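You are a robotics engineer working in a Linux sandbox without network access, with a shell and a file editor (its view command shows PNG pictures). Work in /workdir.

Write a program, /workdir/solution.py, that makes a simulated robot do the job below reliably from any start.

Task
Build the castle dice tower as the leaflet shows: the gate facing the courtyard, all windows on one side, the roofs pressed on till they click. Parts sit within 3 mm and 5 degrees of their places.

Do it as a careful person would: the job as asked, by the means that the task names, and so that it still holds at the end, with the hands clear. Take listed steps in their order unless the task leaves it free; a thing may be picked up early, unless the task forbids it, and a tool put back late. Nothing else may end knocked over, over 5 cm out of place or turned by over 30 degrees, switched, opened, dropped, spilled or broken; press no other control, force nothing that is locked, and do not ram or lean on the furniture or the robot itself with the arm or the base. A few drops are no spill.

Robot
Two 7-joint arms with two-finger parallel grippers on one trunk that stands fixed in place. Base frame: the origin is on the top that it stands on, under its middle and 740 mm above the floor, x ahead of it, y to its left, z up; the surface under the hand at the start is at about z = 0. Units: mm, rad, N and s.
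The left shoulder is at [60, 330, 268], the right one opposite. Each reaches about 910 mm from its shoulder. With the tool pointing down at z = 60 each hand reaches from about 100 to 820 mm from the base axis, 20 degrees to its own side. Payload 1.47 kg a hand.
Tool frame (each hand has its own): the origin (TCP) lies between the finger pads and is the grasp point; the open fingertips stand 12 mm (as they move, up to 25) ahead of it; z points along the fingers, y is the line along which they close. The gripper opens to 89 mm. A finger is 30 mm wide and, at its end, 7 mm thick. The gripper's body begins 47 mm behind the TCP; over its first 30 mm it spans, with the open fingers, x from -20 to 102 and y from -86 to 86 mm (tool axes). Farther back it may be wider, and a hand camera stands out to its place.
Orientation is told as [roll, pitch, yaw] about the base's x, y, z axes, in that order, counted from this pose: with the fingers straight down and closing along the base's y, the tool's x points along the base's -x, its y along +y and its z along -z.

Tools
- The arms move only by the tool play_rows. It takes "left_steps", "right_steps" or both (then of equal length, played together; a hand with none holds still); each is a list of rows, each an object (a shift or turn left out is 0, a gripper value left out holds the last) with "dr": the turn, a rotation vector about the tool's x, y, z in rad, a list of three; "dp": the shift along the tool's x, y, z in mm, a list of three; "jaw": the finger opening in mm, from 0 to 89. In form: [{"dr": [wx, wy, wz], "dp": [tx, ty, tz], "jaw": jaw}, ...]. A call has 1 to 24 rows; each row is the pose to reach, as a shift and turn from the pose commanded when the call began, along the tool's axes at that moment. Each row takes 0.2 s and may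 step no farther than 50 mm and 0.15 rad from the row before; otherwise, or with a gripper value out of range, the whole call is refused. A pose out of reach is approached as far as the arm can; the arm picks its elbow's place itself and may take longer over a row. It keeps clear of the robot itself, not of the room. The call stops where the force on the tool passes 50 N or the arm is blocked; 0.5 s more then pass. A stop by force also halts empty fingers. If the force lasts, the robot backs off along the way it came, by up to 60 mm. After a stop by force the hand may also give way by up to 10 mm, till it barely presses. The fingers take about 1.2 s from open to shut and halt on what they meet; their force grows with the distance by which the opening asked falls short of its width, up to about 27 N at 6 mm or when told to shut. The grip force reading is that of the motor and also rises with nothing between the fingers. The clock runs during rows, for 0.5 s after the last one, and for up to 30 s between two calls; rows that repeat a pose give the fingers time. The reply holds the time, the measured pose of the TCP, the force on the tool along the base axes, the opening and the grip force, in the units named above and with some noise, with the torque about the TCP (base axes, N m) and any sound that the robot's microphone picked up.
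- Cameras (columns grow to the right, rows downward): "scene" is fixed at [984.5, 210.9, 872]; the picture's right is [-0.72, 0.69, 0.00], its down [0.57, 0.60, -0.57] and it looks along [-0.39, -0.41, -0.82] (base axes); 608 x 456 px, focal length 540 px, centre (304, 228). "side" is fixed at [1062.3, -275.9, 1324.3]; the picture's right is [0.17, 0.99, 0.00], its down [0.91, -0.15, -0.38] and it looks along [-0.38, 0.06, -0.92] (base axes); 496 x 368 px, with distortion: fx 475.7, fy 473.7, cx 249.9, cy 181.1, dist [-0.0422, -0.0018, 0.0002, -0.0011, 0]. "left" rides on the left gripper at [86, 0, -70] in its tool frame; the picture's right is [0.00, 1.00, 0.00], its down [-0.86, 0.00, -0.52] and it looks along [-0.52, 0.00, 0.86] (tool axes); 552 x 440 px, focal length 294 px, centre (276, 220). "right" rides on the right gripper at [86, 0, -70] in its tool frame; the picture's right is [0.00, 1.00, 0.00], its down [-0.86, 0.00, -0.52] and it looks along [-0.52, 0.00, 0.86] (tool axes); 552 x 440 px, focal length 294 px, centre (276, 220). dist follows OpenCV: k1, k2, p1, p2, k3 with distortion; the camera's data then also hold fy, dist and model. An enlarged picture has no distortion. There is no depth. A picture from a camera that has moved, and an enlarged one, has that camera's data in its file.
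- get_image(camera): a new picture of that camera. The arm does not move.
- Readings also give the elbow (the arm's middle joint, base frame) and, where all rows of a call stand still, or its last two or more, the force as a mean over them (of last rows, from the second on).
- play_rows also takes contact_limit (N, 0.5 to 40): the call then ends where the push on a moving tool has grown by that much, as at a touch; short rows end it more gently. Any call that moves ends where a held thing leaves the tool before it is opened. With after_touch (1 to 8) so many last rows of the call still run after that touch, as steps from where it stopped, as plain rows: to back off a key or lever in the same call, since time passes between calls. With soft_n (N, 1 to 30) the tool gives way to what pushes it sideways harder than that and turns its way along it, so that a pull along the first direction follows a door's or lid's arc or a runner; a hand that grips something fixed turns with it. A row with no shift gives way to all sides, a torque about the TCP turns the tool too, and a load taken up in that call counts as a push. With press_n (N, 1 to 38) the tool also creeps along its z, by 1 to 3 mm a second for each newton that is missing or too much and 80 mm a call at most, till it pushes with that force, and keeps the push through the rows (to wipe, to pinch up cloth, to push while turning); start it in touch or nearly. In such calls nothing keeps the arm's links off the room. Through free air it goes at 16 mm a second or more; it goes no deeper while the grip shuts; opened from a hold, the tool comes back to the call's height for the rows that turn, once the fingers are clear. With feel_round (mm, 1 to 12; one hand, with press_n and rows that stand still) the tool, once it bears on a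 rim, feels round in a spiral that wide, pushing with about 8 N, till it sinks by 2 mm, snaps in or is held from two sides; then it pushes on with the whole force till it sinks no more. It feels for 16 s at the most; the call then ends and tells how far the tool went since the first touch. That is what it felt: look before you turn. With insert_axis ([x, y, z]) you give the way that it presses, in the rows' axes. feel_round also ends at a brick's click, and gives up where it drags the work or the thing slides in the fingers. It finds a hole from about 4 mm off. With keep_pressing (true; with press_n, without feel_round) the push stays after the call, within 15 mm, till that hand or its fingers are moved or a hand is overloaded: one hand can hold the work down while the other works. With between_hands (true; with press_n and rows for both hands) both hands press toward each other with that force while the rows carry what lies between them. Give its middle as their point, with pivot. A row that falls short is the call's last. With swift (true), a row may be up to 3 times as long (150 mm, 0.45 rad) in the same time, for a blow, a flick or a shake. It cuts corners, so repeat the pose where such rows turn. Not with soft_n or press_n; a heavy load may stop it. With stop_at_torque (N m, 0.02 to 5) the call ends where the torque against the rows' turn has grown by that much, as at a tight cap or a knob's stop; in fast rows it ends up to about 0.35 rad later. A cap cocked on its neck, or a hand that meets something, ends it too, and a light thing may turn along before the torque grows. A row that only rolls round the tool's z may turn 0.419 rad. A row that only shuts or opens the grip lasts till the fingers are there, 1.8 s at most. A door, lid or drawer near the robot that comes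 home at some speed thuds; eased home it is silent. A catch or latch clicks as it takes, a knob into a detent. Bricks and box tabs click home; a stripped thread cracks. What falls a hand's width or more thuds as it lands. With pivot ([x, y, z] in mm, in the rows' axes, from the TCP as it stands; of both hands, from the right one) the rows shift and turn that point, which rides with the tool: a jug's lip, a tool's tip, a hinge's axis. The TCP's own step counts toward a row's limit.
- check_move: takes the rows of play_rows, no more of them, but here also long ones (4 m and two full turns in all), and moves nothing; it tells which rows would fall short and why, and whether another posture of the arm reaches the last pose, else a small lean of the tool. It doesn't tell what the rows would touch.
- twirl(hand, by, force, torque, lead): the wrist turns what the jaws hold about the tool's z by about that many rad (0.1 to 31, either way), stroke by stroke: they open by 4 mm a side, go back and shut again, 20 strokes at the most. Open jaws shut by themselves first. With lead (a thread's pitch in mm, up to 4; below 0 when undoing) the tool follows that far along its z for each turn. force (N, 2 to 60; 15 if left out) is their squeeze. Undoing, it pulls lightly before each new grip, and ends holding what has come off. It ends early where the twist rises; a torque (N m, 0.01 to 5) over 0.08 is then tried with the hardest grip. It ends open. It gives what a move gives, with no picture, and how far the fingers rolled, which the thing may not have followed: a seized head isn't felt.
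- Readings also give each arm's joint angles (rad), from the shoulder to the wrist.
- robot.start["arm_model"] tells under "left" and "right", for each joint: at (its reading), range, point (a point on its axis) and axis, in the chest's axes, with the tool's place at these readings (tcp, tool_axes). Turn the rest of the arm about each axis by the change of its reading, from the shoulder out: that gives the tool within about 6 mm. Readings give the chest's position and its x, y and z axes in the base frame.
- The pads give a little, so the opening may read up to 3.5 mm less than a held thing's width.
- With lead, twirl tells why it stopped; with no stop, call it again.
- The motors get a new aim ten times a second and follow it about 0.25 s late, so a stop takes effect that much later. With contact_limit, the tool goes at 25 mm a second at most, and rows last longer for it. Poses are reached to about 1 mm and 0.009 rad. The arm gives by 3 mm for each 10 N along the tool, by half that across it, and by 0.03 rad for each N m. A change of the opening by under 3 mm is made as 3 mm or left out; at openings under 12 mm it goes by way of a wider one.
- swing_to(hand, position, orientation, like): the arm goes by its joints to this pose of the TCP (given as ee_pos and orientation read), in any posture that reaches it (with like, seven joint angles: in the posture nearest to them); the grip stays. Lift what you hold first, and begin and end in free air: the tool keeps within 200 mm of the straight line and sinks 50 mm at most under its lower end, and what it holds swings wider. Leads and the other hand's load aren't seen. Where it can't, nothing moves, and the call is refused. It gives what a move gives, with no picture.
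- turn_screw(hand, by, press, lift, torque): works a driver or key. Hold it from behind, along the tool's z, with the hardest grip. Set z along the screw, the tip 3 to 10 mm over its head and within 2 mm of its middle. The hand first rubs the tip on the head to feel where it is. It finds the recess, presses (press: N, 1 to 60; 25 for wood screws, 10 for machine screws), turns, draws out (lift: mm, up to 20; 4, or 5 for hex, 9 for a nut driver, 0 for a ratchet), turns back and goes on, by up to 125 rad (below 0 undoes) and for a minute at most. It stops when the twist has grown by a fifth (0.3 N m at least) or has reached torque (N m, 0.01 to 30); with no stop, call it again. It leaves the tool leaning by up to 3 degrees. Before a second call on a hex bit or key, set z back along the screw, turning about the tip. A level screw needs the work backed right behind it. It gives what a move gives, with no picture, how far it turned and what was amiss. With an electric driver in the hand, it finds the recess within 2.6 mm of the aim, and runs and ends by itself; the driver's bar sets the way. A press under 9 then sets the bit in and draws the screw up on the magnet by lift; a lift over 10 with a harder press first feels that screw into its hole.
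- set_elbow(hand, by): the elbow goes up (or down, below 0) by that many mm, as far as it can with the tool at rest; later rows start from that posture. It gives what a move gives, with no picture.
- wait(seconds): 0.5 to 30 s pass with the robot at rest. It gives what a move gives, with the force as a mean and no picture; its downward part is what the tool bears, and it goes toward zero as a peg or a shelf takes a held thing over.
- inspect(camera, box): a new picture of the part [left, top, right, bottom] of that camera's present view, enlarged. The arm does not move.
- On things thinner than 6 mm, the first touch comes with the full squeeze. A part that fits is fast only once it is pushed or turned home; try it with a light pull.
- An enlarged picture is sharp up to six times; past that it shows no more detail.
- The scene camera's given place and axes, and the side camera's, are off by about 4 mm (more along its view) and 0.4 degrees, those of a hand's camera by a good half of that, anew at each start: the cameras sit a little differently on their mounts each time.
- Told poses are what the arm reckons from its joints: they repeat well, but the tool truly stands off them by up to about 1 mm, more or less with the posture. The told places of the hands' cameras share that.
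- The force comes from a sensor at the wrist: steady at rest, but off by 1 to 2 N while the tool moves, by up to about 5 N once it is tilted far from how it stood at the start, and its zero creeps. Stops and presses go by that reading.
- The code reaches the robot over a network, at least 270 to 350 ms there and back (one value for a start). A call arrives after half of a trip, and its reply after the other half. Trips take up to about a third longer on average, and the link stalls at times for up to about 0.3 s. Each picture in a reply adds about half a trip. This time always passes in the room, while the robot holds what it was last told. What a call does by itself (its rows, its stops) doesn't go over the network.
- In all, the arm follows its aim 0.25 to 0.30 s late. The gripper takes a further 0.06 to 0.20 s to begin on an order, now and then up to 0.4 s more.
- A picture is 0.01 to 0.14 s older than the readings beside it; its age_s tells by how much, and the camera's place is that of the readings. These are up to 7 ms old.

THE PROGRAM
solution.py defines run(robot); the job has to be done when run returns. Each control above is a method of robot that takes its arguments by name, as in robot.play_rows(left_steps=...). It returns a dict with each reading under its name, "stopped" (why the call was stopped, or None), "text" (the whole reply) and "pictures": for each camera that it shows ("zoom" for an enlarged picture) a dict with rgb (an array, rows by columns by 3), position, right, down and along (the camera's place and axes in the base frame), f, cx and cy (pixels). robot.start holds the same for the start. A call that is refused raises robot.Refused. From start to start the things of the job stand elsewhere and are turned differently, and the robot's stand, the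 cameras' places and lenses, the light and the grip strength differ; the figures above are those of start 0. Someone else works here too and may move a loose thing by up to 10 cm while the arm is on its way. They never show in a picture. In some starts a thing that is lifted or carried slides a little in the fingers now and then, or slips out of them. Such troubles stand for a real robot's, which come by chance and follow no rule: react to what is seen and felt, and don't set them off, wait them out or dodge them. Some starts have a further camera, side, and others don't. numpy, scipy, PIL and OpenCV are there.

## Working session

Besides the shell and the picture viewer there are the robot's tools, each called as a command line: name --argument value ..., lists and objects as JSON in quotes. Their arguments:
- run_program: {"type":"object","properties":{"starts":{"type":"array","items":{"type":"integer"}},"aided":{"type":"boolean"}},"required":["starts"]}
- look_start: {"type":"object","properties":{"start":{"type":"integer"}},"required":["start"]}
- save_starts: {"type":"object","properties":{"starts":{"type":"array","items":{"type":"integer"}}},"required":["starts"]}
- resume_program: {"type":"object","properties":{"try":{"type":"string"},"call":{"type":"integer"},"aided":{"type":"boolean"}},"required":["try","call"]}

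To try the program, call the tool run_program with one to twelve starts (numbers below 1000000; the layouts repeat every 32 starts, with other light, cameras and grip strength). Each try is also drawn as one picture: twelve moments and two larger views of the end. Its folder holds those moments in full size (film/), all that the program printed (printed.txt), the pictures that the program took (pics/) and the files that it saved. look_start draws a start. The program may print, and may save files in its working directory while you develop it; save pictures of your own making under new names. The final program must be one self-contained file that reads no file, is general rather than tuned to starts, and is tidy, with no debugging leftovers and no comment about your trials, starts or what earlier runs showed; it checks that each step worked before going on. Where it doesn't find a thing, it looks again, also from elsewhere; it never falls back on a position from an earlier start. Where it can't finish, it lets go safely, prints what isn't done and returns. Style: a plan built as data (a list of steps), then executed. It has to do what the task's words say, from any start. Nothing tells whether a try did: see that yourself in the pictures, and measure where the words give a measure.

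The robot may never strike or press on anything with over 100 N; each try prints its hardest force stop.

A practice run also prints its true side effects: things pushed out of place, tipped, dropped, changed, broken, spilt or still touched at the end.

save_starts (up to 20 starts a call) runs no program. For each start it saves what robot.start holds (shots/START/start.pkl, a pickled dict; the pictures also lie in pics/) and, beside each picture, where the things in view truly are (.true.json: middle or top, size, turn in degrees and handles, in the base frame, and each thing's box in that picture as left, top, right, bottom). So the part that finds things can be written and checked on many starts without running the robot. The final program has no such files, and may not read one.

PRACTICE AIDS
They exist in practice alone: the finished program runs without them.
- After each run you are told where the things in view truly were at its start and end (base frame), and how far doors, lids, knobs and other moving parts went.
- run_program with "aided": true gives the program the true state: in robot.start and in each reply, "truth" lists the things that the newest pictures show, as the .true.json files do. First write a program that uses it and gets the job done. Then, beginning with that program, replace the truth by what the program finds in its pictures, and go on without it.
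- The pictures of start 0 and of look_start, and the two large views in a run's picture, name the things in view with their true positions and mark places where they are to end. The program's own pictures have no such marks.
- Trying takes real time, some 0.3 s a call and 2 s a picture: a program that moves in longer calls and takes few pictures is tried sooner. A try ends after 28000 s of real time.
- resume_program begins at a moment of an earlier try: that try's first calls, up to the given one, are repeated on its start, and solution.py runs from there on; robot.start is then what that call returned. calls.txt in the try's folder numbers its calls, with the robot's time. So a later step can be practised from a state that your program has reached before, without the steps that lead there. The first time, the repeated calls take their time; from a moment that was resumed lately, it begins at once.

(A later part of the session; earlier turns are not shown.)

```bash
cd /workdir && cat src/g_builder.py
```

```text
# ------------------------------------------------------------------ building

# where to aim a round part, in turn: along and across the camera's view
ASIDES = [(0, 0), (0, 0), (-1, 0), (1, 0), (0, 1), (0, -1), (-2, 0), (2, 0), (0, 0),
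          (1.3, 1.3), (-1.3, -1.3), (1.3, -1.3), (-1.3, 1.3), (-3.5, 0), (3.5, 0), (-5, 0), (5, 0)]
# the angles by which a pennant may point aside as it goes into a hole, the least first
FLAG_TURNS = np.array(sorted(range(-150, 181, 30), key=abs)) * DEG


@dataclass(frozen=True)
class Fitting:
    """How a part goes into or onto the one under it."""
    depth: float  # from the first touch to where it rests
    caught: float  # the depth from which it can no longer stand on the rim
    tilt: tuple = None  # degrees toward x and y with which a square part is dipped in
    force: float = 2.0


@dataclass(frozen=True)
class Step:
    action: str
    kind: str
    on: str = None
    fitting: Fitting = None
    seats: tuple = ()  # x, y, z and heading in degrees, in the courtyard's frame


class Builder(Table):
    """Carries out the steps."""

    checked = False  # whether the castle was looked over since it was last worked on

    def work_off(self, plan):
        """Keeps at the first step that is not done, and recovers from mishaps."""
        mishaps = Counter()
        for _ in range(80):
            step = next((step for step in plan if self.left_of(step)), None)
            if step is None or mishaps[step] > 11:
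                return
            self.checked = False
            if not self.attempt(getattr(self, step.action), step):
                mishaps[step] += 1
                for arm in self.arms:
                    arm.shunned.append(arm.goal)
                    any(self.attempt(self.let_go, arm) for _ in range(3))
                if any(arm.load for arm in self.arms):
                    return
                if self.built():
                    self.attempt(self.check)
                self.attempt(self.seek, [thing for thing in self.things if thing.pose is not None and not thing.known])

    def attempt(self, action, *arguments):
        try:
            action(*arguments)
        except (Trouble, self.robot.Refused) as trouble:
            print(f"{action.__name__}: {trouble}")
            return False
        return True

    def left_of(self, step):
        """What a step still has to do: the empty seats, the parts to press or to turn, or the last look."""
        if step.action == "check":
            return not self.checked
        if step.action == "press":
            return [thing for thing in self.all(step.kind) if not thing.clicked]
        if step.action == "turn":
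            return [thing for thing in self.all(step.kind) if thing.seat is None or abs(heading(thing.seat)) > 2 * DEG]
        taken = [thing.seat for thing in self.all(step.kind) if thing.seat is not None]
        seats = [frame(seat[:3], seat[3] * DEG) for seat in step.seats]
        return [seat for seat in seats if all(apart(seat, other) > 1 for other in taken)]

    def let_go(self, arm):
        """Sets down what the hand still holds, and lifts the hand."""
        thing = arm.load
        if thing and thing.seat is not None:
            self.release(arm)
        elif thing:
            places = self.free_places(thing, thing.shape.rests)
            lifted = [shifted(place, arm.grip.dig * UP) for place in places]
            costs = grip_costs(arm, [arm.grip], lifted, self.solids(thing), letting_go=True)[0]
            costs += 0.005 * np.arange(len(costs))
            for k in np.argsort(costs)[:5]:
                if arm.load and np.isfinite(costs[k]):
                    self.attempt(self.set_down, arm, places[k])
            if arm.load:
                self.set_down(arm, arm.origin)
        self.lift_off(arm)

    def lift_off(self, arm):
        """Raises an empty hand if it is near anything."""
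        if clearance(carried(arm.tool[None], hand_balls(round(arm.opening))), self.solids())[0] < 14:
            arm.glide(shifted(arm.tool, HOVER * UP))

    # ---- taking and putting down

    def fetch(self, step):
        """Builds one part in, or sets it down in a way that lets it be built in."""
        loose = [thing for thing in self.all(step.kind) if thing.seat is None]
        self.seek([self.courtyard] + ([thing for thing in loose if thing.known] or loose)[:1])
        thing = max((thing for thing in loose if thing.known), key=lambda thing: round(lean(thing.pose)))
        seats = [seat @ turn for seat in self.left_of(step) for turn in equal_turns(thing.shape)]
        for _ in range(4):
            ways = not thing.missed and self.choose(thing, [self.courtyard.pose @ seat for seat in seats])
            if not ways:
                self.free(thing)
                raise Trouble(f"no grip suited the {thing.kind} where it lay")
            if self.approach(thing, ways[0]):
                break
        else:
            raise Trouble(f"the {thing.kind} shows differently from each side")
        first, last = ways[0], ways[-1]
        self.take(thing, first)
        first.arm.glide(shifted(first.arm.tool, HOVER * UP))
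        if last is not first:
            self.hand_over(thing, first, last)
        seat = inv(self.courtyard.pose) @ last.end
        if min(apart(seat, other) for other in seats) < 1:
            self.build_in(last.arm, step, seat)
        else:
            self.set_down(last.arm, last.end)

    def choose(self, thing, goals):
        """The transfers to make now; they end at one of the goals, or else at a better place to start from."""
        shape, solids = thing.shape, self.solids(thing)
        pose = self.afloat(shape, thing.pose)
        plan = partial(best_transfer, self.arms, shape, pose, solids=solids)
        sides_unknown = shape.ramp is not None and lean(pose) > 0.6
        if not sides_unknown:
            turns = FLAG_TURNS if shape.sway else FLAG_TURNS[:1]
            ends = [goal @ frame(yaw=turn) for goal, turn in product(goals, turns)]
            tolls = np.tile(0.8 * (turns != 0) + 0.4 * np.abs(turns), len(goals))
            if thing.flat:
                ways = best_handover(self.arms, shape, pose, ends, solids, tolls)
            else:
                ways = [plan(ends, tolls=tolls)]
            if ways and ways[0]:
                return ways
        places = self.free_places(thing, shape.steady)
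        if thing.flat:
            places = [place for place in places if apart(place, pose) > 50]
            givers = [giver for giver, _ in partners(self.arms, shape, ends, solids)]
            way = plan(places, tolls=nip_costs(givers, shape, places, solids), holds=nips)
        else:
            way = (plan([place for place in places if not sides_unknown or lean(place) < 0.2], onward=goals)
                   or plan([place for place in places if lean(place) < lean(pose) - 0.5]))
        return [way] if way else []

    def approach(self, thing, way):
        """Brings the hand over the part and looks again; tells whether the transfer still suits."""
        arm, planned = way.arm, way.source
        if arm.opening > way.grip.opening + 3:
            arm.jaw(way.grip.opening)
        self.travel(arm, shifted(planned @ way.grip.hold, HOVER * UP))
        self.sight(arm, thing)
        way.source = min(thing.pose @ np.array(equal_turns(thing.shape)), key=partial(angle_between, planned))
        tool = self.afloat(thing.shape, way.source) @ way.grip.hold
        cost = posture_costs(arm, tool[None], way.grip.opening, self.solids(thing), least=0.3)
        return thing.shape.farthest(way.source, planned) < 6 and np.isfinite(cost[0])

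    def take(self, thing, way, wider=1.8):
        """Comes down on the part and shuts the fingers; they may stand so much wider than the part is."""
        arm, grip = way.arm, way.grip
        tool, point = way.source @ grip.hold @ frame((0, 0, grip.dig)), (0, 0, fingertip(grip.width))
        arm.glide(shifted(tool, (HOVER - 15) * UP), point=point, jaw=grip.opening)
        if abs(arm.opening - grip.opening) > 2:
            arm.jaw(grip.opening)
        arm.glide(tool, pace=4, point=point, contact_limit=5)
        reached = norm(arm.tool[:3, 3] - tool[:3, 3]) < max(2.5, grip.dig + 1.5)
        if reached:
            arm.jaw(0)
        if not reached or not -1.8 <= arm.opening - grip.width <= wider:
            arm.jaw(grip.opening)
            arm.glide(shifted(arm.tool, HOVER * UP))
            thing.known, thing.missed = False, thing.fallen
            raise Trouble(f"the fingers did not get hold of the {thing.kind}")
        hold = inv(inv(arm.tool) @ way.source)
        centring = (inv(grip.hold) - inv(hold))[1, 3]
        arm.grip = replace(grip, hold=hold @ frame((0, -centring, 0)))
        arm.load, arm.origin = thing, way.source

    def hand_over(self, thing, first, second):
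        """The first hand holds the part up, the second takes it, and the first draws back."""
        giver, taker = first.arm, second.arm
        self.travel(giver, first.end @ giver.grip.hold)
        self.measure_load(giver, giver.look(thing.shape.surroundings(thing.pose, 15)))
        second.source = thing.pose @ inv(first.end) @ second.source
        taker.jaw(second.grip.opening)
        if not self.move(taker, shifted(second.source @ second.grip.hold, HOVER * UP)):
            raise Trouble(f"the {taker.side} hand cannot get at the {thing.kind}")
        self.take(thing, second, wider=7)
        giver.load, taker.origin = None, thing.berth
        giver.jaw(first.grip.width + 2 * RELEASE)
        giver.glide(giver.tool @ frame((0, 0, -80)))

    def shut_over(self, arm, tool):
        """Shuts the hand and brings it above the pose."""
        if arm.opening > 2:
            arm.jaw(0)
        self.travel(arm, shifted(tool, HOVER * UP))

    def free(self, thing):
        """Gets a part out of a place where no grip suits it."""
        thing.known = thing.missed = False
        lifts = sum(direction @ UP for direction in thing.pushed)
        if not ("rampart" in thing.kind and thing.flat and lifts < 1.5 and self.lift_out(thing)):
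            self.push(thing)

    def lift_out(self, thing):
        """Carries a flat part to more room between the shut fingertips of both hands; tells whether there was a way."""
        shape, solids, pose = thing.shape, self.solids(), self.afloat(thing.shape, thing.pose)
        spots = np.r_[self.tray_spots(thing), self.mat_spots(thing)]
        places = self.vacant(thing, spots[norm(spots - thing.middle, axis=1) < 220], [pose])
        costs = nip_costs(self.arms, shape, places, solids) + [apart(place, pose) / 100 for place in places]
        for k in np.argsort(costs)[:min(30, np.isfinite(costs).sum())]:
            shift = places[k][:3, 3] - pose[:3, 3]
            across = np.linspace(0, shift, 7) + HOVER * UP
            path = [0 * UP, 8 * UP, 28 * UP, *across, shift + 25 * UP, shift + 10 * UP]
            hands = best_clasp(self.arms, shape, pose, path[:1] + path[3::2], solids)
            if hands:
                thing.pushed += (UP,)
                self.carry_between(hands, pose[:3, 0], path)
                return True
        return False

    def carry_between(self, hands, along, path):
        """Brings both hands down to the ground, and takes what lies between them along the path."""
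        self.park(hands[0][0])
        for arm, tool in hands:
            arm.jaw(0)
            if not self.move(arm, shifted(tool, HOVER * UP)):
                raise Trouble(f"the {arm.side} hand finds no clear way")
            arm.glide(shifted(tool, (HOVER - 15) * UP))
            arm.glide(shifted(tool, 4 * UP), pace=4, contact_limit=3)
            arm.glide(shifted(tool, -5 * UP), pace=1, contact_limit=1.5)
            if arm.tool[2, 3] > tool[2, 3] + 1:
                raise Trouble(f"the {arm.side} hand met something")
            arm.glide(shifted(arm.tool, UP))
        if not self.shift_both(along, [(0 * UP, depth) for depth in range(1, 8)], contact_limit=3):
            raise Trouble("the hands felt nothing between them")
        letting_go = [(path[-1], 3), (path[-1], -4), (path[-1], -4), (path[-1] + 45 * UP, -4)]
        self.shift_both(along, [(shift, 3) for shift in path[:1] + path] + letting_go)

    def shift_both(self, along, steps, **options):
        """Plays steps of a shift for both hands and a way toward each other; tells whether a touch ended them."""
        rows = {}
        for arm, other in (self.arms, self.arms[::-1]):
            inward = along * np.sign(along @ (other.tool - arm.tool)[:3, 3])
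            rows[f"{arm.side}_steps"] = [{"dp": ((shift + depth * inward) @ arm.tool[:3, :3]).tolist()}
                                         for shift, depth in steps]
        reply = self.robot.play_rows(**rows, **options)
        return all([arm.note(reply, may_stop=bool(options))["stopped"] for arm in self.arms])

    def push(self, thing):
        """Pushes a part toward more room, with the shut fingertips."""
        loose = [part for part in self.known(thing) if part.seat is None and part.kind not in GROUNDS]
        for tips, shift in pushes(self.arms, thing.shape, thing.pose, self.ground(thing.middle), self.solids(*loose),
                                  [(part.shape, part.pose) for part in loose]):
            ahead = shift / norm(shift)
            untried = all(ahead @ earlier < 0.7 for earlier in thing.pushed)
            ways = untried and touches(self.arms, tips, self.solids(), np.linspace(0, shift, 5))
            if ways:
                arm, tool = ways[0]
                thing.pushed += (ahead,)
                self.shut_over(arm, tool)
                arm.glide(shifted(tool, (HOVER - 15) * UP))
                if not arm.glide(tool, pace=4, contact_limit=3)["stopped"]:
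                    arm.glide(shifted(tool, shift + 3 * ahead), pace=4, contact_limit=2)
                    arm.glide(shifted(arm.tool, -2 * ahead))
                arm.glide(shifted(arm.tool, HOVER * UP))
                return

    def release(self, arm):
        width, arm.load = arm.grip.width, None
        arm.jaw(width + 2 * RELEASE)
        arm.glide(shifted(arm.tool, HOVER * UP))

    def set_down(self, arm, place):
        thing = arm.load
        self.travel(arm, shifted(place, HOVER * UP) @ arm.grip.hold)
        self.measure_load(arm, arm.look(thing.shape.surroundings(thing.pose, 15)))
        if arm.aim(shifted(place, 15 * UP), within=2):
            arm.carry(shifted(place, -5 * UP), pace=1, force=2)
        self.release(arm)
        thing.pose = place

    # ---- building in

    def measure_load(self, arm, view):
        """Measures how the part sits in the fingers; that it has slid is believed only on good evidence."""
        shape, pose = arm.load.shape, arm.load.pose
        others, about = self.occluders(arm, arm.load), arm.tool @ frame((0, 0, fingertip(arm.grip.width) - 8))
        near = partial(best_start, view, shape, others=others, about=about)
        depth, twist, swing = 0.1 if shape.turns or arm.grip.felt else 0.5, 0.012, 0.02 + 3 * shape.sway
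        start = near(pose, (3, 0, 0, 0, swing, 0))
        best = fit(view, shape, pose, (1.5, 0.3, depth, 0.004, swing, twist), others, about, start)
        for pitch in np.linspace(-0.32, 0.32, 9) if best.quality < 0.8 else ():
            start = near(about @ frame(pitch=pitch) @ inv(about) @ pose, (7, 0, 9, 0, 0.04, 0))
            start = near(start, (2, 0, 2, 0, 0.04, 0))
            slid = fit(view, shape, pose, (5, 0.3, 8, 0.004, 0.3, twist), others, about, start)
            slid.quality -= 0.1 + 0.008 * shape.farthest(pose, slid.pose)
            best = max(best, slid, key=lambda result: result.quality)
        if shape.farthest(pose, best.pose) > 2:
            swung = fit(view, shape, pose, (5, 0.3, depth, 0.004, 0.3, twist), others, about, best.pose)
            best = swung if swung.quality > best.quality + 0.03 else best
        if best.quality > 0.38:
            arm.holds_at(best.pose)
        if shape.sway and lean(pose) < 0.3:
            arm.holds_at(plumbed(view, shape, arm.load.pose, about))

    def feel_load(self, arm, mouth, fitting):
        """Takes a touch on the rim as a measure of how far from the camera the part is held."""
        pose = arm.load.pose
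        height = apply(pose, arm.load.shape.corners)[:, 2].min() - mouth[2, 3]
        error = height - np.clip(height, -np.inf if fitting.tilt else -1.2, 0.3)
        ray = pose[:3, 3] - (arm.tool @ arm.mount)[:3, 3]
        if 0 < abs(error) < 12 and abs(ray[2]) > 0.35 * norm(ray):
            arm.holds_at(shifted(pose, -ray * error / ray[2]))
            arm.grip = replace(arm.grip, felt=True)

    def follow(self, arm, view, host):
        """Refits a built part that should be about where it was; tells whether it is."""
        others = self.occluders(arm, host)
        from_aside = abs(view.eye[2] - host.middle[2]) < 0.4 * norm(view.eye - host.middle)
        start = best_start(view, host.shape, host.pose, (5, 5, 1.5 * from_aside, 0, 0, 0.05), others)
        result = fit(view, host.shape, host.pose, (5, 5, 0.3, 1e-5, 1e-5, 0.1), others, start=start)
        if result.quality > DOUBTFUL:
            self.relocate(host, result.pose)
        return result.quality > DOUBTFUL

    def host(self, step, seat):
        return min(self.all(step.on), key=lambda host: apart(host.seat, seat))

    def target(self, host, seat, fitting):
        """The seat's pose now. A square part takes its heading from its host, any other from the courtyard."""
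        pose = host.pose @ inv(host.seat) @ seat
        return pose if fitting.tilt else frame(pose[:3, 3], heading(self.courtyard.pose @ seat))

    def mouth_seen(self, arm, host, seat, fitting, height=None):
        """Looks at the held part and its host together; gives the pose in which it would just touch."""
        thing = arm.load
        for _ in range(3):
            mouth = shifted(self.target(host, seat, fitting), fitting.depth * UP)
            if height:
                arm.carry(shifted(mouth, height * UP))
            view = arm.look(np.r_[thing.shape.surroundings(thing.pose, 6), Shape.circle(*mouth[:3, 3], 40)])
            self.measure_load(arm, view)
            if self.follow(arm, view, host):
                return shifted(self.target(host, seat, fitting), fitting.depth * UP)
            arm.glide(shifted(arm.tool, HOVER * UP))
            self.courtyard.known = False
            self.seek([self.courtyard])
            self.travel(arm, shifted(self.target(host, seat, fitting), HOVER * UP) @ arm.grip.hold)
        raise Trouble(f"the {host.kind} does not show under the {thing.kind}")

    def build_in(self, arm, step, seat):
        thing, fitting = arm.load, step.fitting
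        host = self.host(step, seat)
        self.travel(arm, shifted(self.target(host, seat, fitting), HOVER * UP) @ arm.grip.hold)
        for attempt in range(4 if fitting.tilt else len(ASIDES)):
            for height in (None,) if fitting.tilt else (8,) if attempt else (22, 8):
                mouth = self.mouth_seen(arm, host, seat, fitting, height)
            if (self.dip_in if fitting.tilt else self.drop_in)(arm, mouth, fitting, attempt):
                break
            rise = max(0, mouth[2, 3] - thing.pose[2, 3]) + (12 if fitting.tilt else 8)
            self.feel_load(arm, mouth, fitting)
            arm.glide(shifted(arm.tool, rise * UP), pace=8)
            if fitting.tilt and arm.carry(shifted(mouth, 15 * UP)):
                arm.carry(shifted(mouth, 48 * UP))
        else:
            raise Trouble(f"the {thing.kind} does not go into its place")
        self.release(arm)
        self.confirm(arm, thing, step, seat)

    def dip_in(self, arm, mouth, fitting, attempt):
        """Dips a square part's low corner into the socket, slides it till it drops in and sets it upright."""
        side = (-1) ** (len(self.built()) + attempt)
        along, across = side * DEG * np.array(fitting.tilt)
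        start = mouth @ frame((-2.1 * side, -1.5 * side, 0), pitch=along, roll=-across)
        if not (arm.carry(shifted(mouth, 18 * UP)) and arm.aim(shifted(start, 7 * UP), within=0.7)):
            return False
        idle = arm.force
        arm.carry(shifted(start, -8 * UP), pace=1, force=fitting.force)
        for slides in range(7):
            if mouth[2, 3] - arm.load.pose[2, 3] > fitting.caught:
                break
            if slides == 6 or arm.load.pose[2, 3] > mouth[2, 3] + 3.5:
                return False
            free = side * (idle - arm.force) @ mouth[:3, :2] < 2.2  # along which of its axes no wall is met yet
            shift = np.round((inv(arm.tool) @ mouth)[:3, :2] @ (side * free))
            arm.bear_down([{"dp": [0, 0, 0]}] + [{"dp": shift.tolist()}] * 5, 3 if free.any() else 8)
        turn = to_vector(inv(arm.tool) @ mouth @ arm.grip.hold)[3:]
        arm.bear_down([{"dr": (turn * min(1, k / 6)).tolist()} for k in range(1, 11)], 4,
                      pivot=inv(arm.grip.hold)[:3, 3].tolist())
        return mouth[2, 3] - arm.load.pose[2, 3] > 3

    def drop_in(self, arm, mouth, fitting, attempt):
        """Lowers a round part straight onto its peg or into its hole; later attempts aim a little aside."""
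        away = heading(arm.tool @ arm.mount @ frame(pitch=-np.pi / 2))
        aside = apply(frame(yaw=away), (*ASIDES[attempt], 0))
        if not arm.aim(shifted(mouth, aside + 4 * UP)):
            return False
        touched = not arm.carry(shifted(mouth, aside - (fitting.depth + 5) * UP), pace=1, force=fitting.force)
        sunk = mouth[2, 3] - arm.load.pose[2, 3]
        return sunk > fitting.caught and (touched or sunk < fitting.depth + 2.5)

    def confirm(self, arm, thing, step, seat):
        """Looks whether the part sits in its seat, and counts it as built in if so."""
        shape, host = thing.shape, self.host(step, seat)
        thing.seat, thing.pose = None, self.target(host, seat, step.fitting)
        view = arm.look(shape.surroundings(thing.pose, 22))
        self.follow(arm, view, host)
        target, others = self.target(host, seat, step.fitting), self.occluders(arm, thing)
        about, play, sway = shifted(target, 7 * UP), 0.4 if shape.sway else 3, 0.004 + shape.sway
        start = best_start(view, shape, target, (play, play, 0, *[1.7 * shape.sway] * 2, 0.1 * bool(shape.turns)),
                           others, about)
        result = fit(view, shape, target, (play, play, 0.3, sway, sway, 0.1), others, about, start)
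        shift, turn = np.split(to_vector(inv(target) @ result.pose), 2)
        thing.pose, thing.known = result.pose, result.quality > DOUBTFUL
        if not thing.known or norm(shift) > 2.8 or (shape.turns > 1 and abs(turn[2]) > 4 * DEG):
            raise Trouble(f"the {thing.kind} does not sit right")
        thing.pose = frame((*result.pose[:2, 3], target[2, 3]), heading(target) + turn[2])
        thing.seat = seat @ frame(yaw=turn[2] * bool(shape.sway))

    def turn(self, step):
        """Takes a pennant by its top and turns it in its pillar, toward where the flag has to point."""
        thing = self.left_of(step)[0]
        way = best_turn(self.arms, thing.shape, thing.pose, -heading(thing.seat), self.solids(thing))
        if way is None:
            raise Trouble(f"no hand can turn the {thing.kind}")
        arm = way.arm
        arm.jaw(way.grip.opening)
        self.travel(arm, shifted(way.source @ way.grip.hold, HOVER * UP))
        self.confirm(arm, thing, step, thing.seat)
        way.source = thing.pose
        self.take(thing, way)
        spin = heading(inv(thing.pose) @ way.end) * arm.tool[2, :3]
        count = int(norm(spin) / 0.13) + 2
        arm.play([{"dr": (spin * min(1, k / count)).tolist()} for k in range(1, count + 3)],
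                 pivot=inv(arm.grip.hold)[:3, 3].tolist(), contact_limit=12)
        seat = frame(thing.seat[:3, 3], heading(inv(self.courtyard.pose) @ thing.pose))
        self.release(arm)
        self.confirm(arm, thing, step, seat)

    def press(self, step):
        """Presses one roof home with the shut fingers, harder each time, till it clicks."""
        roof = self.left_of(step)[0]
        tip = apply(roof.pose, roof.shape.corners[:, 2].max() * UP)
        tips = [frame(tip, yaw, tilt) for yaw, tilt in product(np.arange(0, 360, 15) * DEG, (0, -0.2, 0.2))]
        ways = touches(self.arms, tips, self.solids(*self.all(step.kind)))
        if not ways:
            raise Trouble("no hand reaches the roof")
        arm, tool = ways[0]
        self.shut_over(arm, tool)
        clicks = arm.clicks
        for force in (20, 28, 36):
            arm.glide(shifted(tool, 4 * UP))
            if not arm.glide(shifted(tool, -8 * UP), pace=1, contact_limit=3)["stopped"]:
                break
            arm.bear_down([{}] * 6, force)
            arm.glide(shifted(arm.tool, 15 * UP))
            roof.clicked = arm.clicks > clicks
            if roof.clicked:
                break
        if not roof.clicked:
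            raise Trouble("the roof did not click")

    def check(self, step=None):
        """Looks the castle over; a part that has left its seat counts as loose again."""
        self.seek([self.courtyard])
        arm = self.hover_over(apply(self.courtyard.pose, (RAMPART_X, 0, 0)))
        if arm is None:
            raise Trouble("no hand gets above the castle")
        castle = [self.courtyard] + self.built()
        view = arm.look(np.concatenate([apply(part.pose, part.shape.corners) for part in castle]))
        if not self.follow(arm, view, self.courtyard):
            self.courtyard.known = False
            self.seek([self.courtyard])
            raise Trouble("the courtyard was not where it had been")
        for part in sorted(self.built(), key=lambda part: -part.seat[2, 3]):
            part.known = not self.is_gone(arm, view, part)
            if not part.known:
                print(f"check: a {part.kind} has left its seat")
                part.seat, part.clicked = None, False
        self.checked = True


# ------------------------------------------------------------------ the leaflet's plan

FLOOR = COURT_TOP - SOCKET_DEPTH
STOREY = Fitting(SOCKET_DEPTH, caught=1.8, tilt=(2, 2))
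POLE = Fitting(14, caught=11)

PLAN = [
    Step("fetch", "pillar", "courtyard", Fitting(SOCKET_DEPTH, caught=2.5, tilt=(4, 4)),
         ((PILLAR_X, -SIDE_Y, FLOOR, 0), (PILLAR_X, SIDE_Y, FLOOR, 0))),
    Step("fetch", "short rampart", "courtyard", Fitting(SOCKET_DEPTH, caught=2.8, tilt=(3, 4.5)),
         ((PILLAR_X, 0, FLOOR, 90),)),
    Step("fetch", "long rampart", "courtyard", Fitting(SOCKET_DEPTH, caught=2.8, tilt=(1.5, 4)),
         ((RAMPART_X, -SIDE_Y, FLOOR, 0), (RAMPART_X, SIDE_Y, FLOOR, 0))),
    Step("fetch", "gatehouse", "courtyard", STOREY, ((TOWER_X, 0, FLOOR, 0),)),
    Step("fetch", "beige storey", "gatehouse", STOREY, ((TOWER_X, 0, 62, 0),)),
    Step("fetch", "purple storey", "beige storey", STOREY, ((TOWER_X, 0, 104, 0),)),
    Step("fetch", "crown", "purple storey", STOREY, ((TOWER_X, 0, 146, 0),)),
    Step("fetch", "roof", "crown", Fitting(4.8, caught=3, force=6),
         tuple((TOWER_X + x, y, 181.2, 0) for x, y in product((-PEG_XY, PEG_XY), repeat=2))),
    Step("press", "roof"),
    Step("fetch", "red pennant", "pillar", POLE, ((PILLAR_X, -SIDE_Y, 38, 0),)),
    Step("turn", "red pennant", "pillar", POLE),
    Step("fetch", "yellow pennant", "pillar", POLE, ((PILLAR_X, SIDE_Y, 38, 0),)),
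    Step("turn", "yellow pennant", "pillar", POLE),
    Step("check", "castle"),
]

KIT = {  # what lies where, the larger things first
    "courtyard": ["courtyard"],
    "orange tray": ["orange tray", "purple storey", "beige storey", "gatehouse", "crown"],
    "white tray": ["white tray", *2 * ["long rampart"], "short rampart", *4 * ["roof"], *2 * ["pillar"],
                   "red pennant", "yellow pennant"],
}


def run(robot):
    builder = Builder(robot, [Thing(kind, home) for home, kinds in KIT.items() for kind in kinds])
    if builder.attempt(builder.survey):
        builder.work_off(PLAN)
    builder.attempt(builder.park)
    undone = [f"{step.action} {step.kind}" for step in PLAN if builder.left_of(step)]
    print("Not done: " + ", ".join(undone) if undone else "The castle is built.")
```

```bash
cd /workdir && cat src/a_head.py && grep -n "^def \|^class \|    def " src/b_shapes.py src/c_vision.py src/d_arm.py src/e_planner.py | cut -c1-170
```

```text
"""Builds the castle dice tower of the leaflet with two arms and their cameras.

Units are mm, rad and N. Poses are 4 x 4 matrices in the base frame. A part's own frame has
its origin under its middle and z up; x runs along a rampart, toward the gate, along a flag,
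and on the courtyard from the tower to the pillars. Windows lie on the -y side.
"""
from collections import Counter
from dataclasses import dataclass, replace
from functools import cached_property, lru_cache, partial, wraps
from itertools import product

import cv2
import numpy as np
from numpy.linalg import inv, norm
from scipy.optimize import linprog
from scipy.spatial import ConvexHull
from scipy.spatial.distance import cdist
from scipy.spatial.transform import Rotation

DEG = np.pi / 180
UP = np.array([0.0, 0.0, 1.0])


class Trouble(Exception):
    """A step did not work out."""


# ------------------------------------------------------------------ poses

def frame(xyz=(0, 0, 0), yaw=0.0, pitch=0.0, roll=0.0):
    pose = np.eye(4)
    pose[:3, :3] = Rotation.from_euler("xyz", [roll, pitch, yaw]).as_matrix()
    pose[:3, 3] = xyz
    return pose


def from_vector(v):
    """The pose of a shift v[:3] and a rotation vector v[3:]."""
    pose = np.eye(4)
    pose[:3, :3] = Rotation.from_rotvec(v[3:]).as_matrix()
    pose[:3, 3] = v[:3]
    return pose


def axes_pose(position, axes):
    """The pose with these x, y and z axes."""
    return from_vector(np.r_[position, Rotation.from_matrix(np.transpose(axes)).as_rotvec()])


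def to_vector(pose):
    return np.r_[pose[:3, 3], Rotation.from_matrix(pose[:3, :3]).as_rotvec()]


def apply(pose, points):
    return np.asarray(points, float) @ pose[:3, :3].T + pose[:3, 3]


def shifted(pose, by):
    """The pose moved along the base axes."""
    pose = pose.copy()
    pose[:3, 3] += by
    return pose


def heading(pose):
    return np.arctan2(pose[1, 0], pose[0, 0])


def levelled(pose):
    """The pose's place and heading on the table."""
    return frame((*pose[:2, 3], 0), heading(pose))


def roll_pitch_yaw(pose):
    yaw = heading(pose)
    rest = frame(yaw=-yaw) @ pose
    return np.array([np.arctan2(-rest[1, 2], rest[1, 1]), np.arctan2(-rest[2, 0], rest[0, 0]), yaw])


def lean(pose):
    """The angle between the pose's z and the vertical."""
    return np.arccos(np.clip(pose[2, 2], -1, 1))


def angle_between(a, b):
    return norm(to_vector(inv(a) @ b)[3:])


def apart(a, b):
    """The level distance between two poses."""
    return norm(a[:2, 3] - b[:2, 3])


DOWN = np.diag([-1.0, 1.0, -1.0, 1.0])  # the tool at orientation [0, 0, 0]

src/b_shapes.py:4:class Shape:
src/b_shapes.py:7:    def __init__(self, colour=None, turns=1, lying=()):
src/b_shapes.py:19:    def outline(self, points, closed=True):
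src/b_shapes.py:23:    def rectangle(self, x0, x1, y0, y1, z):
src/b_shapes.py:26:    def uprights(self, x0, x1, y0, y1, z0, z1):
src/b_shapes.py:30:    def block(self, x0, x1, y0, y1, z0, z1):
src/b_shapes.py:33:    def box(self, x0, x1, y0, y1, z0, z1, rims=None):
src/b_shapes.py:40:    def circle(x, y, z, radius, count=20):
src/b_shapes.py:44:    def ring(self, x, y, z, radius):
src/b_shapes.py:48:    def cone(self, x, y, z0, r0, z1, r1):
src/b_shapes.py:52:    def pinch(self, point, yaw, width, depths, offsets=(0, -5, 5, -9, 9), cost=0.0):
src/b_shapes.py:56:    def nip(self, point, yaw, width, cost=0.0):
src/b_shapes.py:61:    def corners(self):
src/b_shapes.py:65:    def wires(self):
src/b_shapes.py:70:    def middle(self):
src/b_shapes.py:74:    def radius(self):
src/b_shapes.py:78:    def planes(self):
src/b_shapes.py:83:    def planted(self):
src/b_shapes.py:90:    def looks(self, pose):
src/b_shapes.py:93:    def stood(self, pose, level):
src/b_shapes.py:97:    def farthest(self, one, other):
src/b_shapes.py:101:    def surroundings(self, pose, margin):
src/b_shapes.py:105:    def hides(self, points, eye):
src/b_shapes.py:115:    def distance(self, points):
src/b_shapes.py:119:    def samples(self, eye, spacing):
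src/b_shapes.py:138:    def sketch(self, eye):
src/b_shapes.py:155:def courtyard_shape():
src/b_shapes.py:169:def storey_shape(colour, height, ramp):
src/b_shapes.py:188:def crown_shape():
src/b_shapes.py:212:def pillar_shape():
src/b_shapes.py:221:def rampart_shape(half, merlons):
src/b_shapes.py:241:def roof_shape():
src/b_shapes.py:253:def pennant_shape(colour):
src/b_shapes.py:277:def tray_shape(colour):
src/b_shapes.py:289:def leaflet_shape(ridge, back, printed):
src/b_shapes.py:291:    def front(across, up):
src/b_shapes.py:306:def headroom_shape():
src/b_shapes.py:313:def stand_shape():
src/b_shapes.py:323:def column_shape():
src/b_shapes.py:331:def fingertip(opening):
src/b_shapes.py:337:def fingers_shape(opening):
src/b_shapes.py:347:def pads_shape(opening):
src/c_vision.py:7:def ramp(value, zero, one):
src/c_vision.py:11:def tints(rgb):
src/c_vision.py:17:def mat_tint(rgb):
src/c_vision.py:28:def camera_pose(picture):
src/c_vision.py:32:def unhidden(points, eye, others):
src/c_vision.py:43:def kept(method):
src/c_vision.py:46:    def keeping(view, argument):
src/c_vision.py:53:class View:
src/c_vision.py:56:    def __init__(self, picture, pose=None, mat=None):
src/c_vision.py:66:    def eye(self):
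src/c_vision.py:69:    def depth(self, points):
src/c_vision.py:72:    def project(self, points):
src/c_vision.py:76:    def on_level(self, pixels, z):
src/c_vision.py:82:    def scale(self, point):
src/c_vision.py:86:    def inside(self, pixels, border=0):
src/c_vision.py:89:    def box_round(self, points):
src/c_vision.py:98:    def tone(self):
src/c_vision.py:102:    def tint(self):
src/c_vision.py:106:    def colour(self, name):
src/c_vision.py:111:        def hued(middle, half, least):
src/c_vision.py:132:    def halo(self, name):
src/c_vision.py:139:    def edge_map(self, width):
src/c_vision.py:147:    def lookup(self, table, pixels, *layer):
src/c_vision.py:152:    def tinge(self, name, points):
src/c_vision.py:157:    def edge_points(self, shape, pose, others=(), spacing=5.0):
src/c_vision.py:170:    def steepness(self, pixels, normals, reach, colour):
src/c_vision.py:181:    def nearest_edges(self, pixels, normals, reach, colour):
src/c_vision.py:191:    def sensitivity(self, points, normals, about):
src/c_vision.py:200:class Fit:
src/c_vision.py:205:def fair_shares(normals):
src/c_vision.py:211:def level_frame(shape, pose):
src/c_vision.py:216:def best_start(view, shape, pose, ranges, others=(), about=None):
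src/c_vision.py:238:def fit(view, shape, pose, freedom, others=(), about=None, start=None, reaches=(5, 3, 2, 2)):
src/c_vision.py:260:def coat(view, shape, pose):
src/c_vision.py:269:def weighed(view, shape, result):
src/c_vision.py:276:def lock_on(view, shape, pose, play, others):
src/c_vision.py:281:    def settled(pose, parts):
src/c_vision.py:295:def lock_on_askew(view, shape, pose, others):
src/c_vision.py:310:def plumbed(view, shape, pose, about):
src/c_vision.py:321:def search(view, shape, rest, ground, others, count):
src/c_vision.py:370:def storey_turn(view, shape, pose, others, expected):
src/c_vision.py:376:    def agreement(colour, points, there):
src/c_vision.py:393:def facing(point):
src/c_vision.py:401:def find_tent(views, shape, places):
src/c_vision.py:403:    def score(places):
src/c_vision.py:422:def calibrate(picture, opening, mount):
src/d_arm.py:9:def chain_of_balls(start, end, radius):
src/d_arm.py:15:def carried(poses, balls):
src/d_arm.py:22:def hand_balls(opening):
src/d_arm.py:34:class Balls:
src/d_arm.py:37:    def __init__(self, balls):
src/d_arm.py:41:    def distance(self, points):
src/d_arm.py:45:class Chain:
src/d_arm.py:48:    def __init__(self, model, chest):
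src/d_arm.py:69:    def links(self, joints):
src/d_arm.py:76:    def tools(self, joints):
src/d_arm.py:79:    def body(self, joints):
src/d_arm.py:83:    def solve(self, tools, seed=None):
src/d_arm.py:85:        def turn_left(now):
src/d_arm.py:115:class Arm:
src/d_arm.py:118:    def __init__(self, robot, side, readings):
src/d_arm.py:135:    def tool(self):
src/d_arm.py:139:    def joints(self):
src/d_arm.py:143:    def opening(self):
src/d_arm.py:147:    def force(self):
src/d_arm.py:151:    def resting(self):
src/d_arm.py:154:    def bulk(self, joints, opening):
src/d_arm.py:161:    def parked_bulk(self):
src/d_arm.py:165:    def note(self, reply, may_stop=False):
src/d_arm.py:179:    def play(self, rows, **options):
src/d_arm.py:182:    def jaw(self, opening):
src/d_arm.py:185:    def glide(self, goal, pace=35.0, point=(0, 0, 0), jaw=None, **options):
src/d_arm.py:200:    def carry(self, pose, pace=5.0, force=4.0):
src/d_arm.py:205:    def aim(self, pose, within=0.5):
src/d_arm.py:214:    def holds_at(self, pose):
src/d_arm.py:218:    def bear_down(self, rows, force, **options):
src/d_arm.py:224:    def swing(self, joints, halvings=3):
src/d_arm.py:237:    def look(self, points=None):
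src/e_planner.py:19:def clearance(balls, solids):
src/e_planner.py:36:def wrists(tools):
src/e_planner.py:40:def within_reason(tools, shut=False):
src/e_planner.py:45:def posture_costs(arm, tools, opening, solids, least=1.0):
src/e_planner.py:73:class Grip:
src/e_planner.py:82:    def opening(self):
src/e_planner.py:87:def grips(shape):
src/e_planner.py:103:def nips(shape):
src/e_planner.py:112:def equal_turns(shape):
src/e_planner.py:118:def grip_costs(arm, some, poses, solids, letting_go):
src/e_planner.py:132:class Transfer:
src/e_planner.py:141:def transfers(arms, some, sources, goals, solids, tolls=0.0):
src/e_planner.py:153:def best_transfer(arms, shape, pose, goals, solids, tolls=0.0, onward=None, holds=grips):
src/e_planner.py:173:def partners(arms, shape, goals, solids):
src/e_planner.py:180:def nip_costs(arms, shape, poses, solids):
src/e_planner.py:187:def best_handover(arms, shape, pose, goals, solids, tolls):
src/e_planner.py:208:def best_turn(arms, shape, pose, angle, solids):
src/e_planner.py:221:def touches(arms, tips, solids, shifts=(0 * UP,)):
src/e_planner.py:231:def best_clasp(arms, shape, pose, shifts, solids):
src/e_planner.py:245:def pushes(arms, shape, pose, ground, fixed, loose):
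src/e_planner.py:247:    def gaps(points, solids):
src/e_planner.py:281:def routes(arm, goal, solids):
src/e_planner.py:283:    def room(joints, some):
src/e_planner.py:287:    def is_clear(first, last, demands):
```

```bash
cd /workdir && sed -n 195,392p src/c_vision.py
```

```text
        pull = pull @ self.pose[:3, :3].T @ about[:3, :3]
        return np.c_[pull, np.cross(apply(inv(about), points), pull)]


@dataclass
class Fit:
    pose: np.ndarray
    quality: float  # the share of the model's edges that the picture bears out


def fair_shares(normals):
    """Weights that give the edges of each direction about the same say."""
    weights = 1 / np.maximum(((normals @ normals.T) ** 8).mean(1), 0.1)
    return weights / weights.sum()


def level_frame(shape, pose):
    """A frame with z up at the thing's middle."""
    return frame(apply(pose, shape.middle), heading(pose))


def best_start(view, shape, pose, ranges, others=(), about=None):
    """Tries a grid of motions (half ranges for the six axes) and gives the pose that best meets edges."""
    about = level_frame(shape, pose) if about is None else about
    points, pixels, normals = view.edge_points(shape, pose, others, spacing=8.0)
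    if len(points) < 8:
        return pose
    gain = view.sensitivity(points, normals, about)
    ranges = np.array(ranges, float)
    travel = ranges * np.sqrt((gain ** 2).mean(0))
    step = max(1.5, (np.prod(2 * travel[ranges > 0] + 1) / 9000) ** (1 / np.count_nonzero(ranges)))
    grid = np.array(list(product(*[np.linspace(-r, r, 2 * int(np.ceil(t / step)) + 1)
                                   for r, t in zip(ranges, travel)])))
    moves = grid @ gain.T
    reach = int(np.abs(moves).max()) + 2
    offsets, slope = view.steepness(pixels, normals, reach, shape.colour)
    slope = cv2.dilate(slope / (slope + 0.4), np.ones((1, 2 * int(step) - 1)))
    columns = np.round((moves - offsets[0]) * 2).astype(int)
    scores = slope[np.arange(len(points)), columns] @ fair_shares(normals)
    scores -= 0.02 * norm(grid / np.maximum(ranges, 1e-9), axis=1)
    return about @ from_vector(grid[scores.argmax()]) @ inv(about) @ pose


def fit(view, shape, pose, freedom, others=(), about=None, start=None, reaches=(5, 3, 2, 2)):
    """Moves the model onto the picture's edges; `freedom` is how far it may stray on each of six axes."""
    about = level_frame(shape, pose) if about is None else about
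    stiffness = np.diag(1 / np.square(freedom))
    motion = np.zeros(6) if start is None else to_vector(inv(about) @ start @ inv(pose) @ about)
    quality = 0.0
    for reach in reaches:
        now = about @ from_vector(motion)
        points, pixels, normals = view.edge_points(shape, now @ inv(about) @ pose, others)
        if len(points) < 10:
            return Fit(pose, 0.0)
        offsets, clear = view.nearest_edges(pixels, normals, reach, shape.colour)
        gain, step = view.sensitivity(points, normals, now), np.zeros(6)
        for width in np.geomspace(reach, 0.25 * reach, 5):
            weights = clear / (1 + ((offsets - gain @ step) / width) ** 2)
            step = np.linalg.solve((gain.T * weights) @ gain + stiffness,
                                   gain.T @ (weights * offsets) - stiffness @ motion)
        motion = to_vector(from_vector(motion) @ from_vector(step))
        quality = float(fair_shares(normals) @ (clear * ramp(np.abs(offsets - gain @ step), 1.3, 0.6)))
    return Fit(about @ from_vector(motion) @ inv(about) @ pose, quality)


def coat(view, shape, pose):
    """How well each pixel of the thing's picture goes with its colour."""
    mask = np.zeros(view.size[::-1], np.uint8)
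    for solid in shape.painted:
        corners = np.clip(view.project(apply(pose, solid)), -1e4, 1e4)
        cv2.fillConvexPoly(mask, cv2.convexHull(np.round(8 * corners).astype(np.int32)), 1, shift=3)
    return np.r_[view.colour(shape.colour)[mask > 0], 0]


def weighed(view, shape, result):
    """The fit, marked down where the thing lacks its colour or is cut off by the picture's border."""
    shown = view.inside(view.project(apply(result.pose, shape.corners)), -0.05 * view.size).mean()
    support = ramp(coat(view, shape, result.pose).mean(), 0, 0.35) * ramp(shown, 0, 0.8)
    return Fit(result.pose, result.quality * np.sqrt(support))


def lock_on(view, shape, pose, play, others):
    """Fits a thing that lies within `play` mm of the pose."""
    turn = min(0.3, 1.5 * play / shape.radius) * (bool(shape.turns) or lean(pose) > 0.1)
    freedom = (5, 5, 0.3 if shape.sway else 1, 0.004 + shape.sway, 0.004 + shape.sway, 0.1)

    def settled(pose, parts):
        model = shape.looks(pose)
        for part in parts:
            pose = best_start(view, model, pose, np.array([play, play, 0, shape.sway, shape.sway, turn]) * part, others)
        return weighed(view, shape, fit(view, model, pose, freedom, others, reaches=(3, 2, 2)))

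    result = settled(pose, (1.0, 0.4, 0.15)[:2 + bool(shape.sway)])
    if not shape.period or result.quality < 0.4:
        return result
    rivals = [settled(result.pose @ frame((k * shape.period, 0, 0)), (0.2,)) for k in (-2, -1, 1, 2)]
    area = len(coat(view, shape, result.pose))
    return max(result, *rivals, key=lambda rival: rival.quality + (2 * coat(view, shape, rival.pose) - 1).sum() / area)


def lock_on_askew(view, shape, pose, others):
    """Fits a thing that lies about there, but propped up on something."""
    about, ground, results = level_frame(shape, pose), apply(pose, shape.corners)[:, 2].min(), []
    tilts = [(0, 0)] + [tilt for size in (0.22, 0.5) for tilt in Shape.circle(0, 0, 0, size, 8)[:, :2]]
    model, freedom = shape.looks(pose), (5, 5, 5, 0.2, 0.2, 0.2)
    for pitch, roll in tilts:
        start = shape.stood(about @ frame(pitch=pitch, roll=roll) @ inv(about) @ pose, ground)
        middle = apply(start, shape.middle)
        start = shifted(start, view.on_level(view.project(about[:3, 3]), middle[2]) - middle)
        start = best_start(view, model, start, (5, 5, 0, 0, 0, 0.15), others)
        results.append(fit(view, model, start, freedom, others, reaches=(9, 6, 4, 3, 2)))
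    best = max(results, key=lambda result: result.quality)
    return weighed(view, shape, fit(view, model, best.pose, freedom, others))


def plumbed(view, shape, pose, about):
    """A held pennant, swung about the grip till its outline ends where its colour does."""
    foot, above = view.project(apply(pose, [(0, 0, 0), (0, 0, 20)]))
    along, steps = (foot - above) / norm(foot - above), np.linspace(-10, 10, 201) * view.scale(pose[:3, 3])
    end = steps[np.cumsum(view.lookup(view.colour(shape.colour), foot + steps[:, None] * along) - 0.5).argmax()]
    swings = np.linspace(-0.18, 0.18, 145)
    poses = [about @ frame(pitch=swing) @ inv(about) @ pose for swing in swings]
    ends = np.array([((view.project(apply(swung, shape.corners)) - foot) @ along).max() for swung in poses])
    return poses[np.argmin(np.abs(ends - end) + 20 * np.abs(swings))] if steps[5] < end < steps[-5] else pose


def search(view, shape, rest, ground, others, count):
    """Finds things of this shape that lie as `rest` does, at any place and heading; best first.

    `ground` gives the level that things stand on at a point.
    """
    rest = shape.stood(shifted(rest, -apply(rest, shape.middle)), 0)
    height = apply(rest, shape.middle)[2]
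    step = np.clip(shape.radius / 14, 2, 8)
    turns = shape.turns if abs(rest[2, 2]) > 0.99 else 1
    spread = norm(apply(rest, shape.corners)[:, :2], axis=1).max()
    yaws = np.linspace(0, 2 * np.pi / max(turns, 1), int(np.pi * spread / step / turns) + 1 if turns else 1, False)
    poses = [frame(yaw=yaw) @ rest for yaw in yaws]
    scale = view.scale(view.on_level(view.size / 2, height))
    density = cv2.blur(view.colour(shape.colour), (int(1.2 * shape.radius * scale) + 1,) * 2)
    edges = view.edge_map(int(step * scale) | 1)
    corners = view.on_level(list(product(*zip((0, 0), view.size))), height)[:, :2]
    low, high = np.maximum(corners.min(0), (0, -900)), np.minimum(corners.max(0), 900)
    offsets = step * np.array(list(product(np.arange(-9.5, 10), np.arange(-9.5, 10), (0,))))
    hits = []
    for x, y in product(*[np.arange(a + 10 * step, b + 10 * step, 20 * step) for a, b in zip(low, high)]):
        tile = np.array([x, y, ground(np.array([x, y, 0]))])
        middles = tile + offsets + height * UP
        presence = ramp(view.lookup(density, view.project(middles)), 0.03, 0.15)
        keep = presence > 0
        keep[keep] = unhidden(middles[keep], view.eye, others)
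        if not keep.any():
            continue
        for pose in poses:
            pose = shifted(pose, tile)
            points, directions = (rows @ pose[:3, :3].T for rows in shape.sketch(apply(inv(pose), view.eye)))
            points += pose[:3, 3]
            along = view.project(points + 0.1 * directions) - view.project(points)
            bins = np.round(np.arctan2(along[:, 0], -along[:, 1]) * 8 / np.pi).astype(int) % 8
            scores = view.lookup(edges, view.project(points + offsets[keep, None]), bins).mean(1) * presence[keep]
            hits.append((scores.max(), shifted(pose, offsets[keep][scores.argmax()])))
    picked = []
    for score, pose in sorted(hits, key=lambda hit: -hit[0]):
        if len(picked) == count or score < 0.25:
            break
        if all(apart(pose, other) > 3 * step or angle_between(pose, other) > 7 * step / spread for other in picked):
            picked.append(pose)
    found = []
    for pose in picked:
        middle = apply(pose, shape.middle)
        pose = shifted(pose, view.on_level(view.project(middle), ground(middle) + height) - middle)
        found.append(lock_on(view, shape, pose, 1.5 * step, others))
    return sorted(found, key=lambda result: -result.quality)


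def storey_turn(view, shape, pose, others, expected):
    """Tells a storey's four sides apart by its ramp and window; in doubt, it keeps to the pose expected."""
    top, scores = shape.corners[:, 2].max(), []
    mouth = np.array(list(product(np.linspace(-22, 22, 12), np.linspace(-22, 22, 12), (top,))))
    poses = [pose @ frame(yaw=k * np.pi / 2) for k in range(4)]

    def agreement(colour, points, there):
        return np.mean(view.tinge(colour, points) * np.where(there, 1, -1) * unhidden(points, view.eye, others))

    for turned in poses:
        eye = apply(inv(turned), view.eye)
        (x0, z0), (x1, z1) = shape.ramp
        normal, rays = np.array([z0 - z1, 0, x1 - x0]), mouth - eye
        steps = (((x0, 0, z0) - eye) @ normal) / (rays @ normal)
        x, y, _ = (eye + rays * steps[:, None]).T
        score = agreement("felt", apply(turned, mouth), (steps > 1) & (x > x0) & (x < x1) & (np.abs(y) < 25))
        for side in poses:
            if apply(inv(side), view.eye)[1] < -50:
                score += 0.3 * agreement("yellow", apply(side, shape.window), side is turned)
        scores.append(score + 0.1 * (expected is not None and angle_between(turned, expected) < 0.3))
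    return poses[np.argmax(scores)]
```

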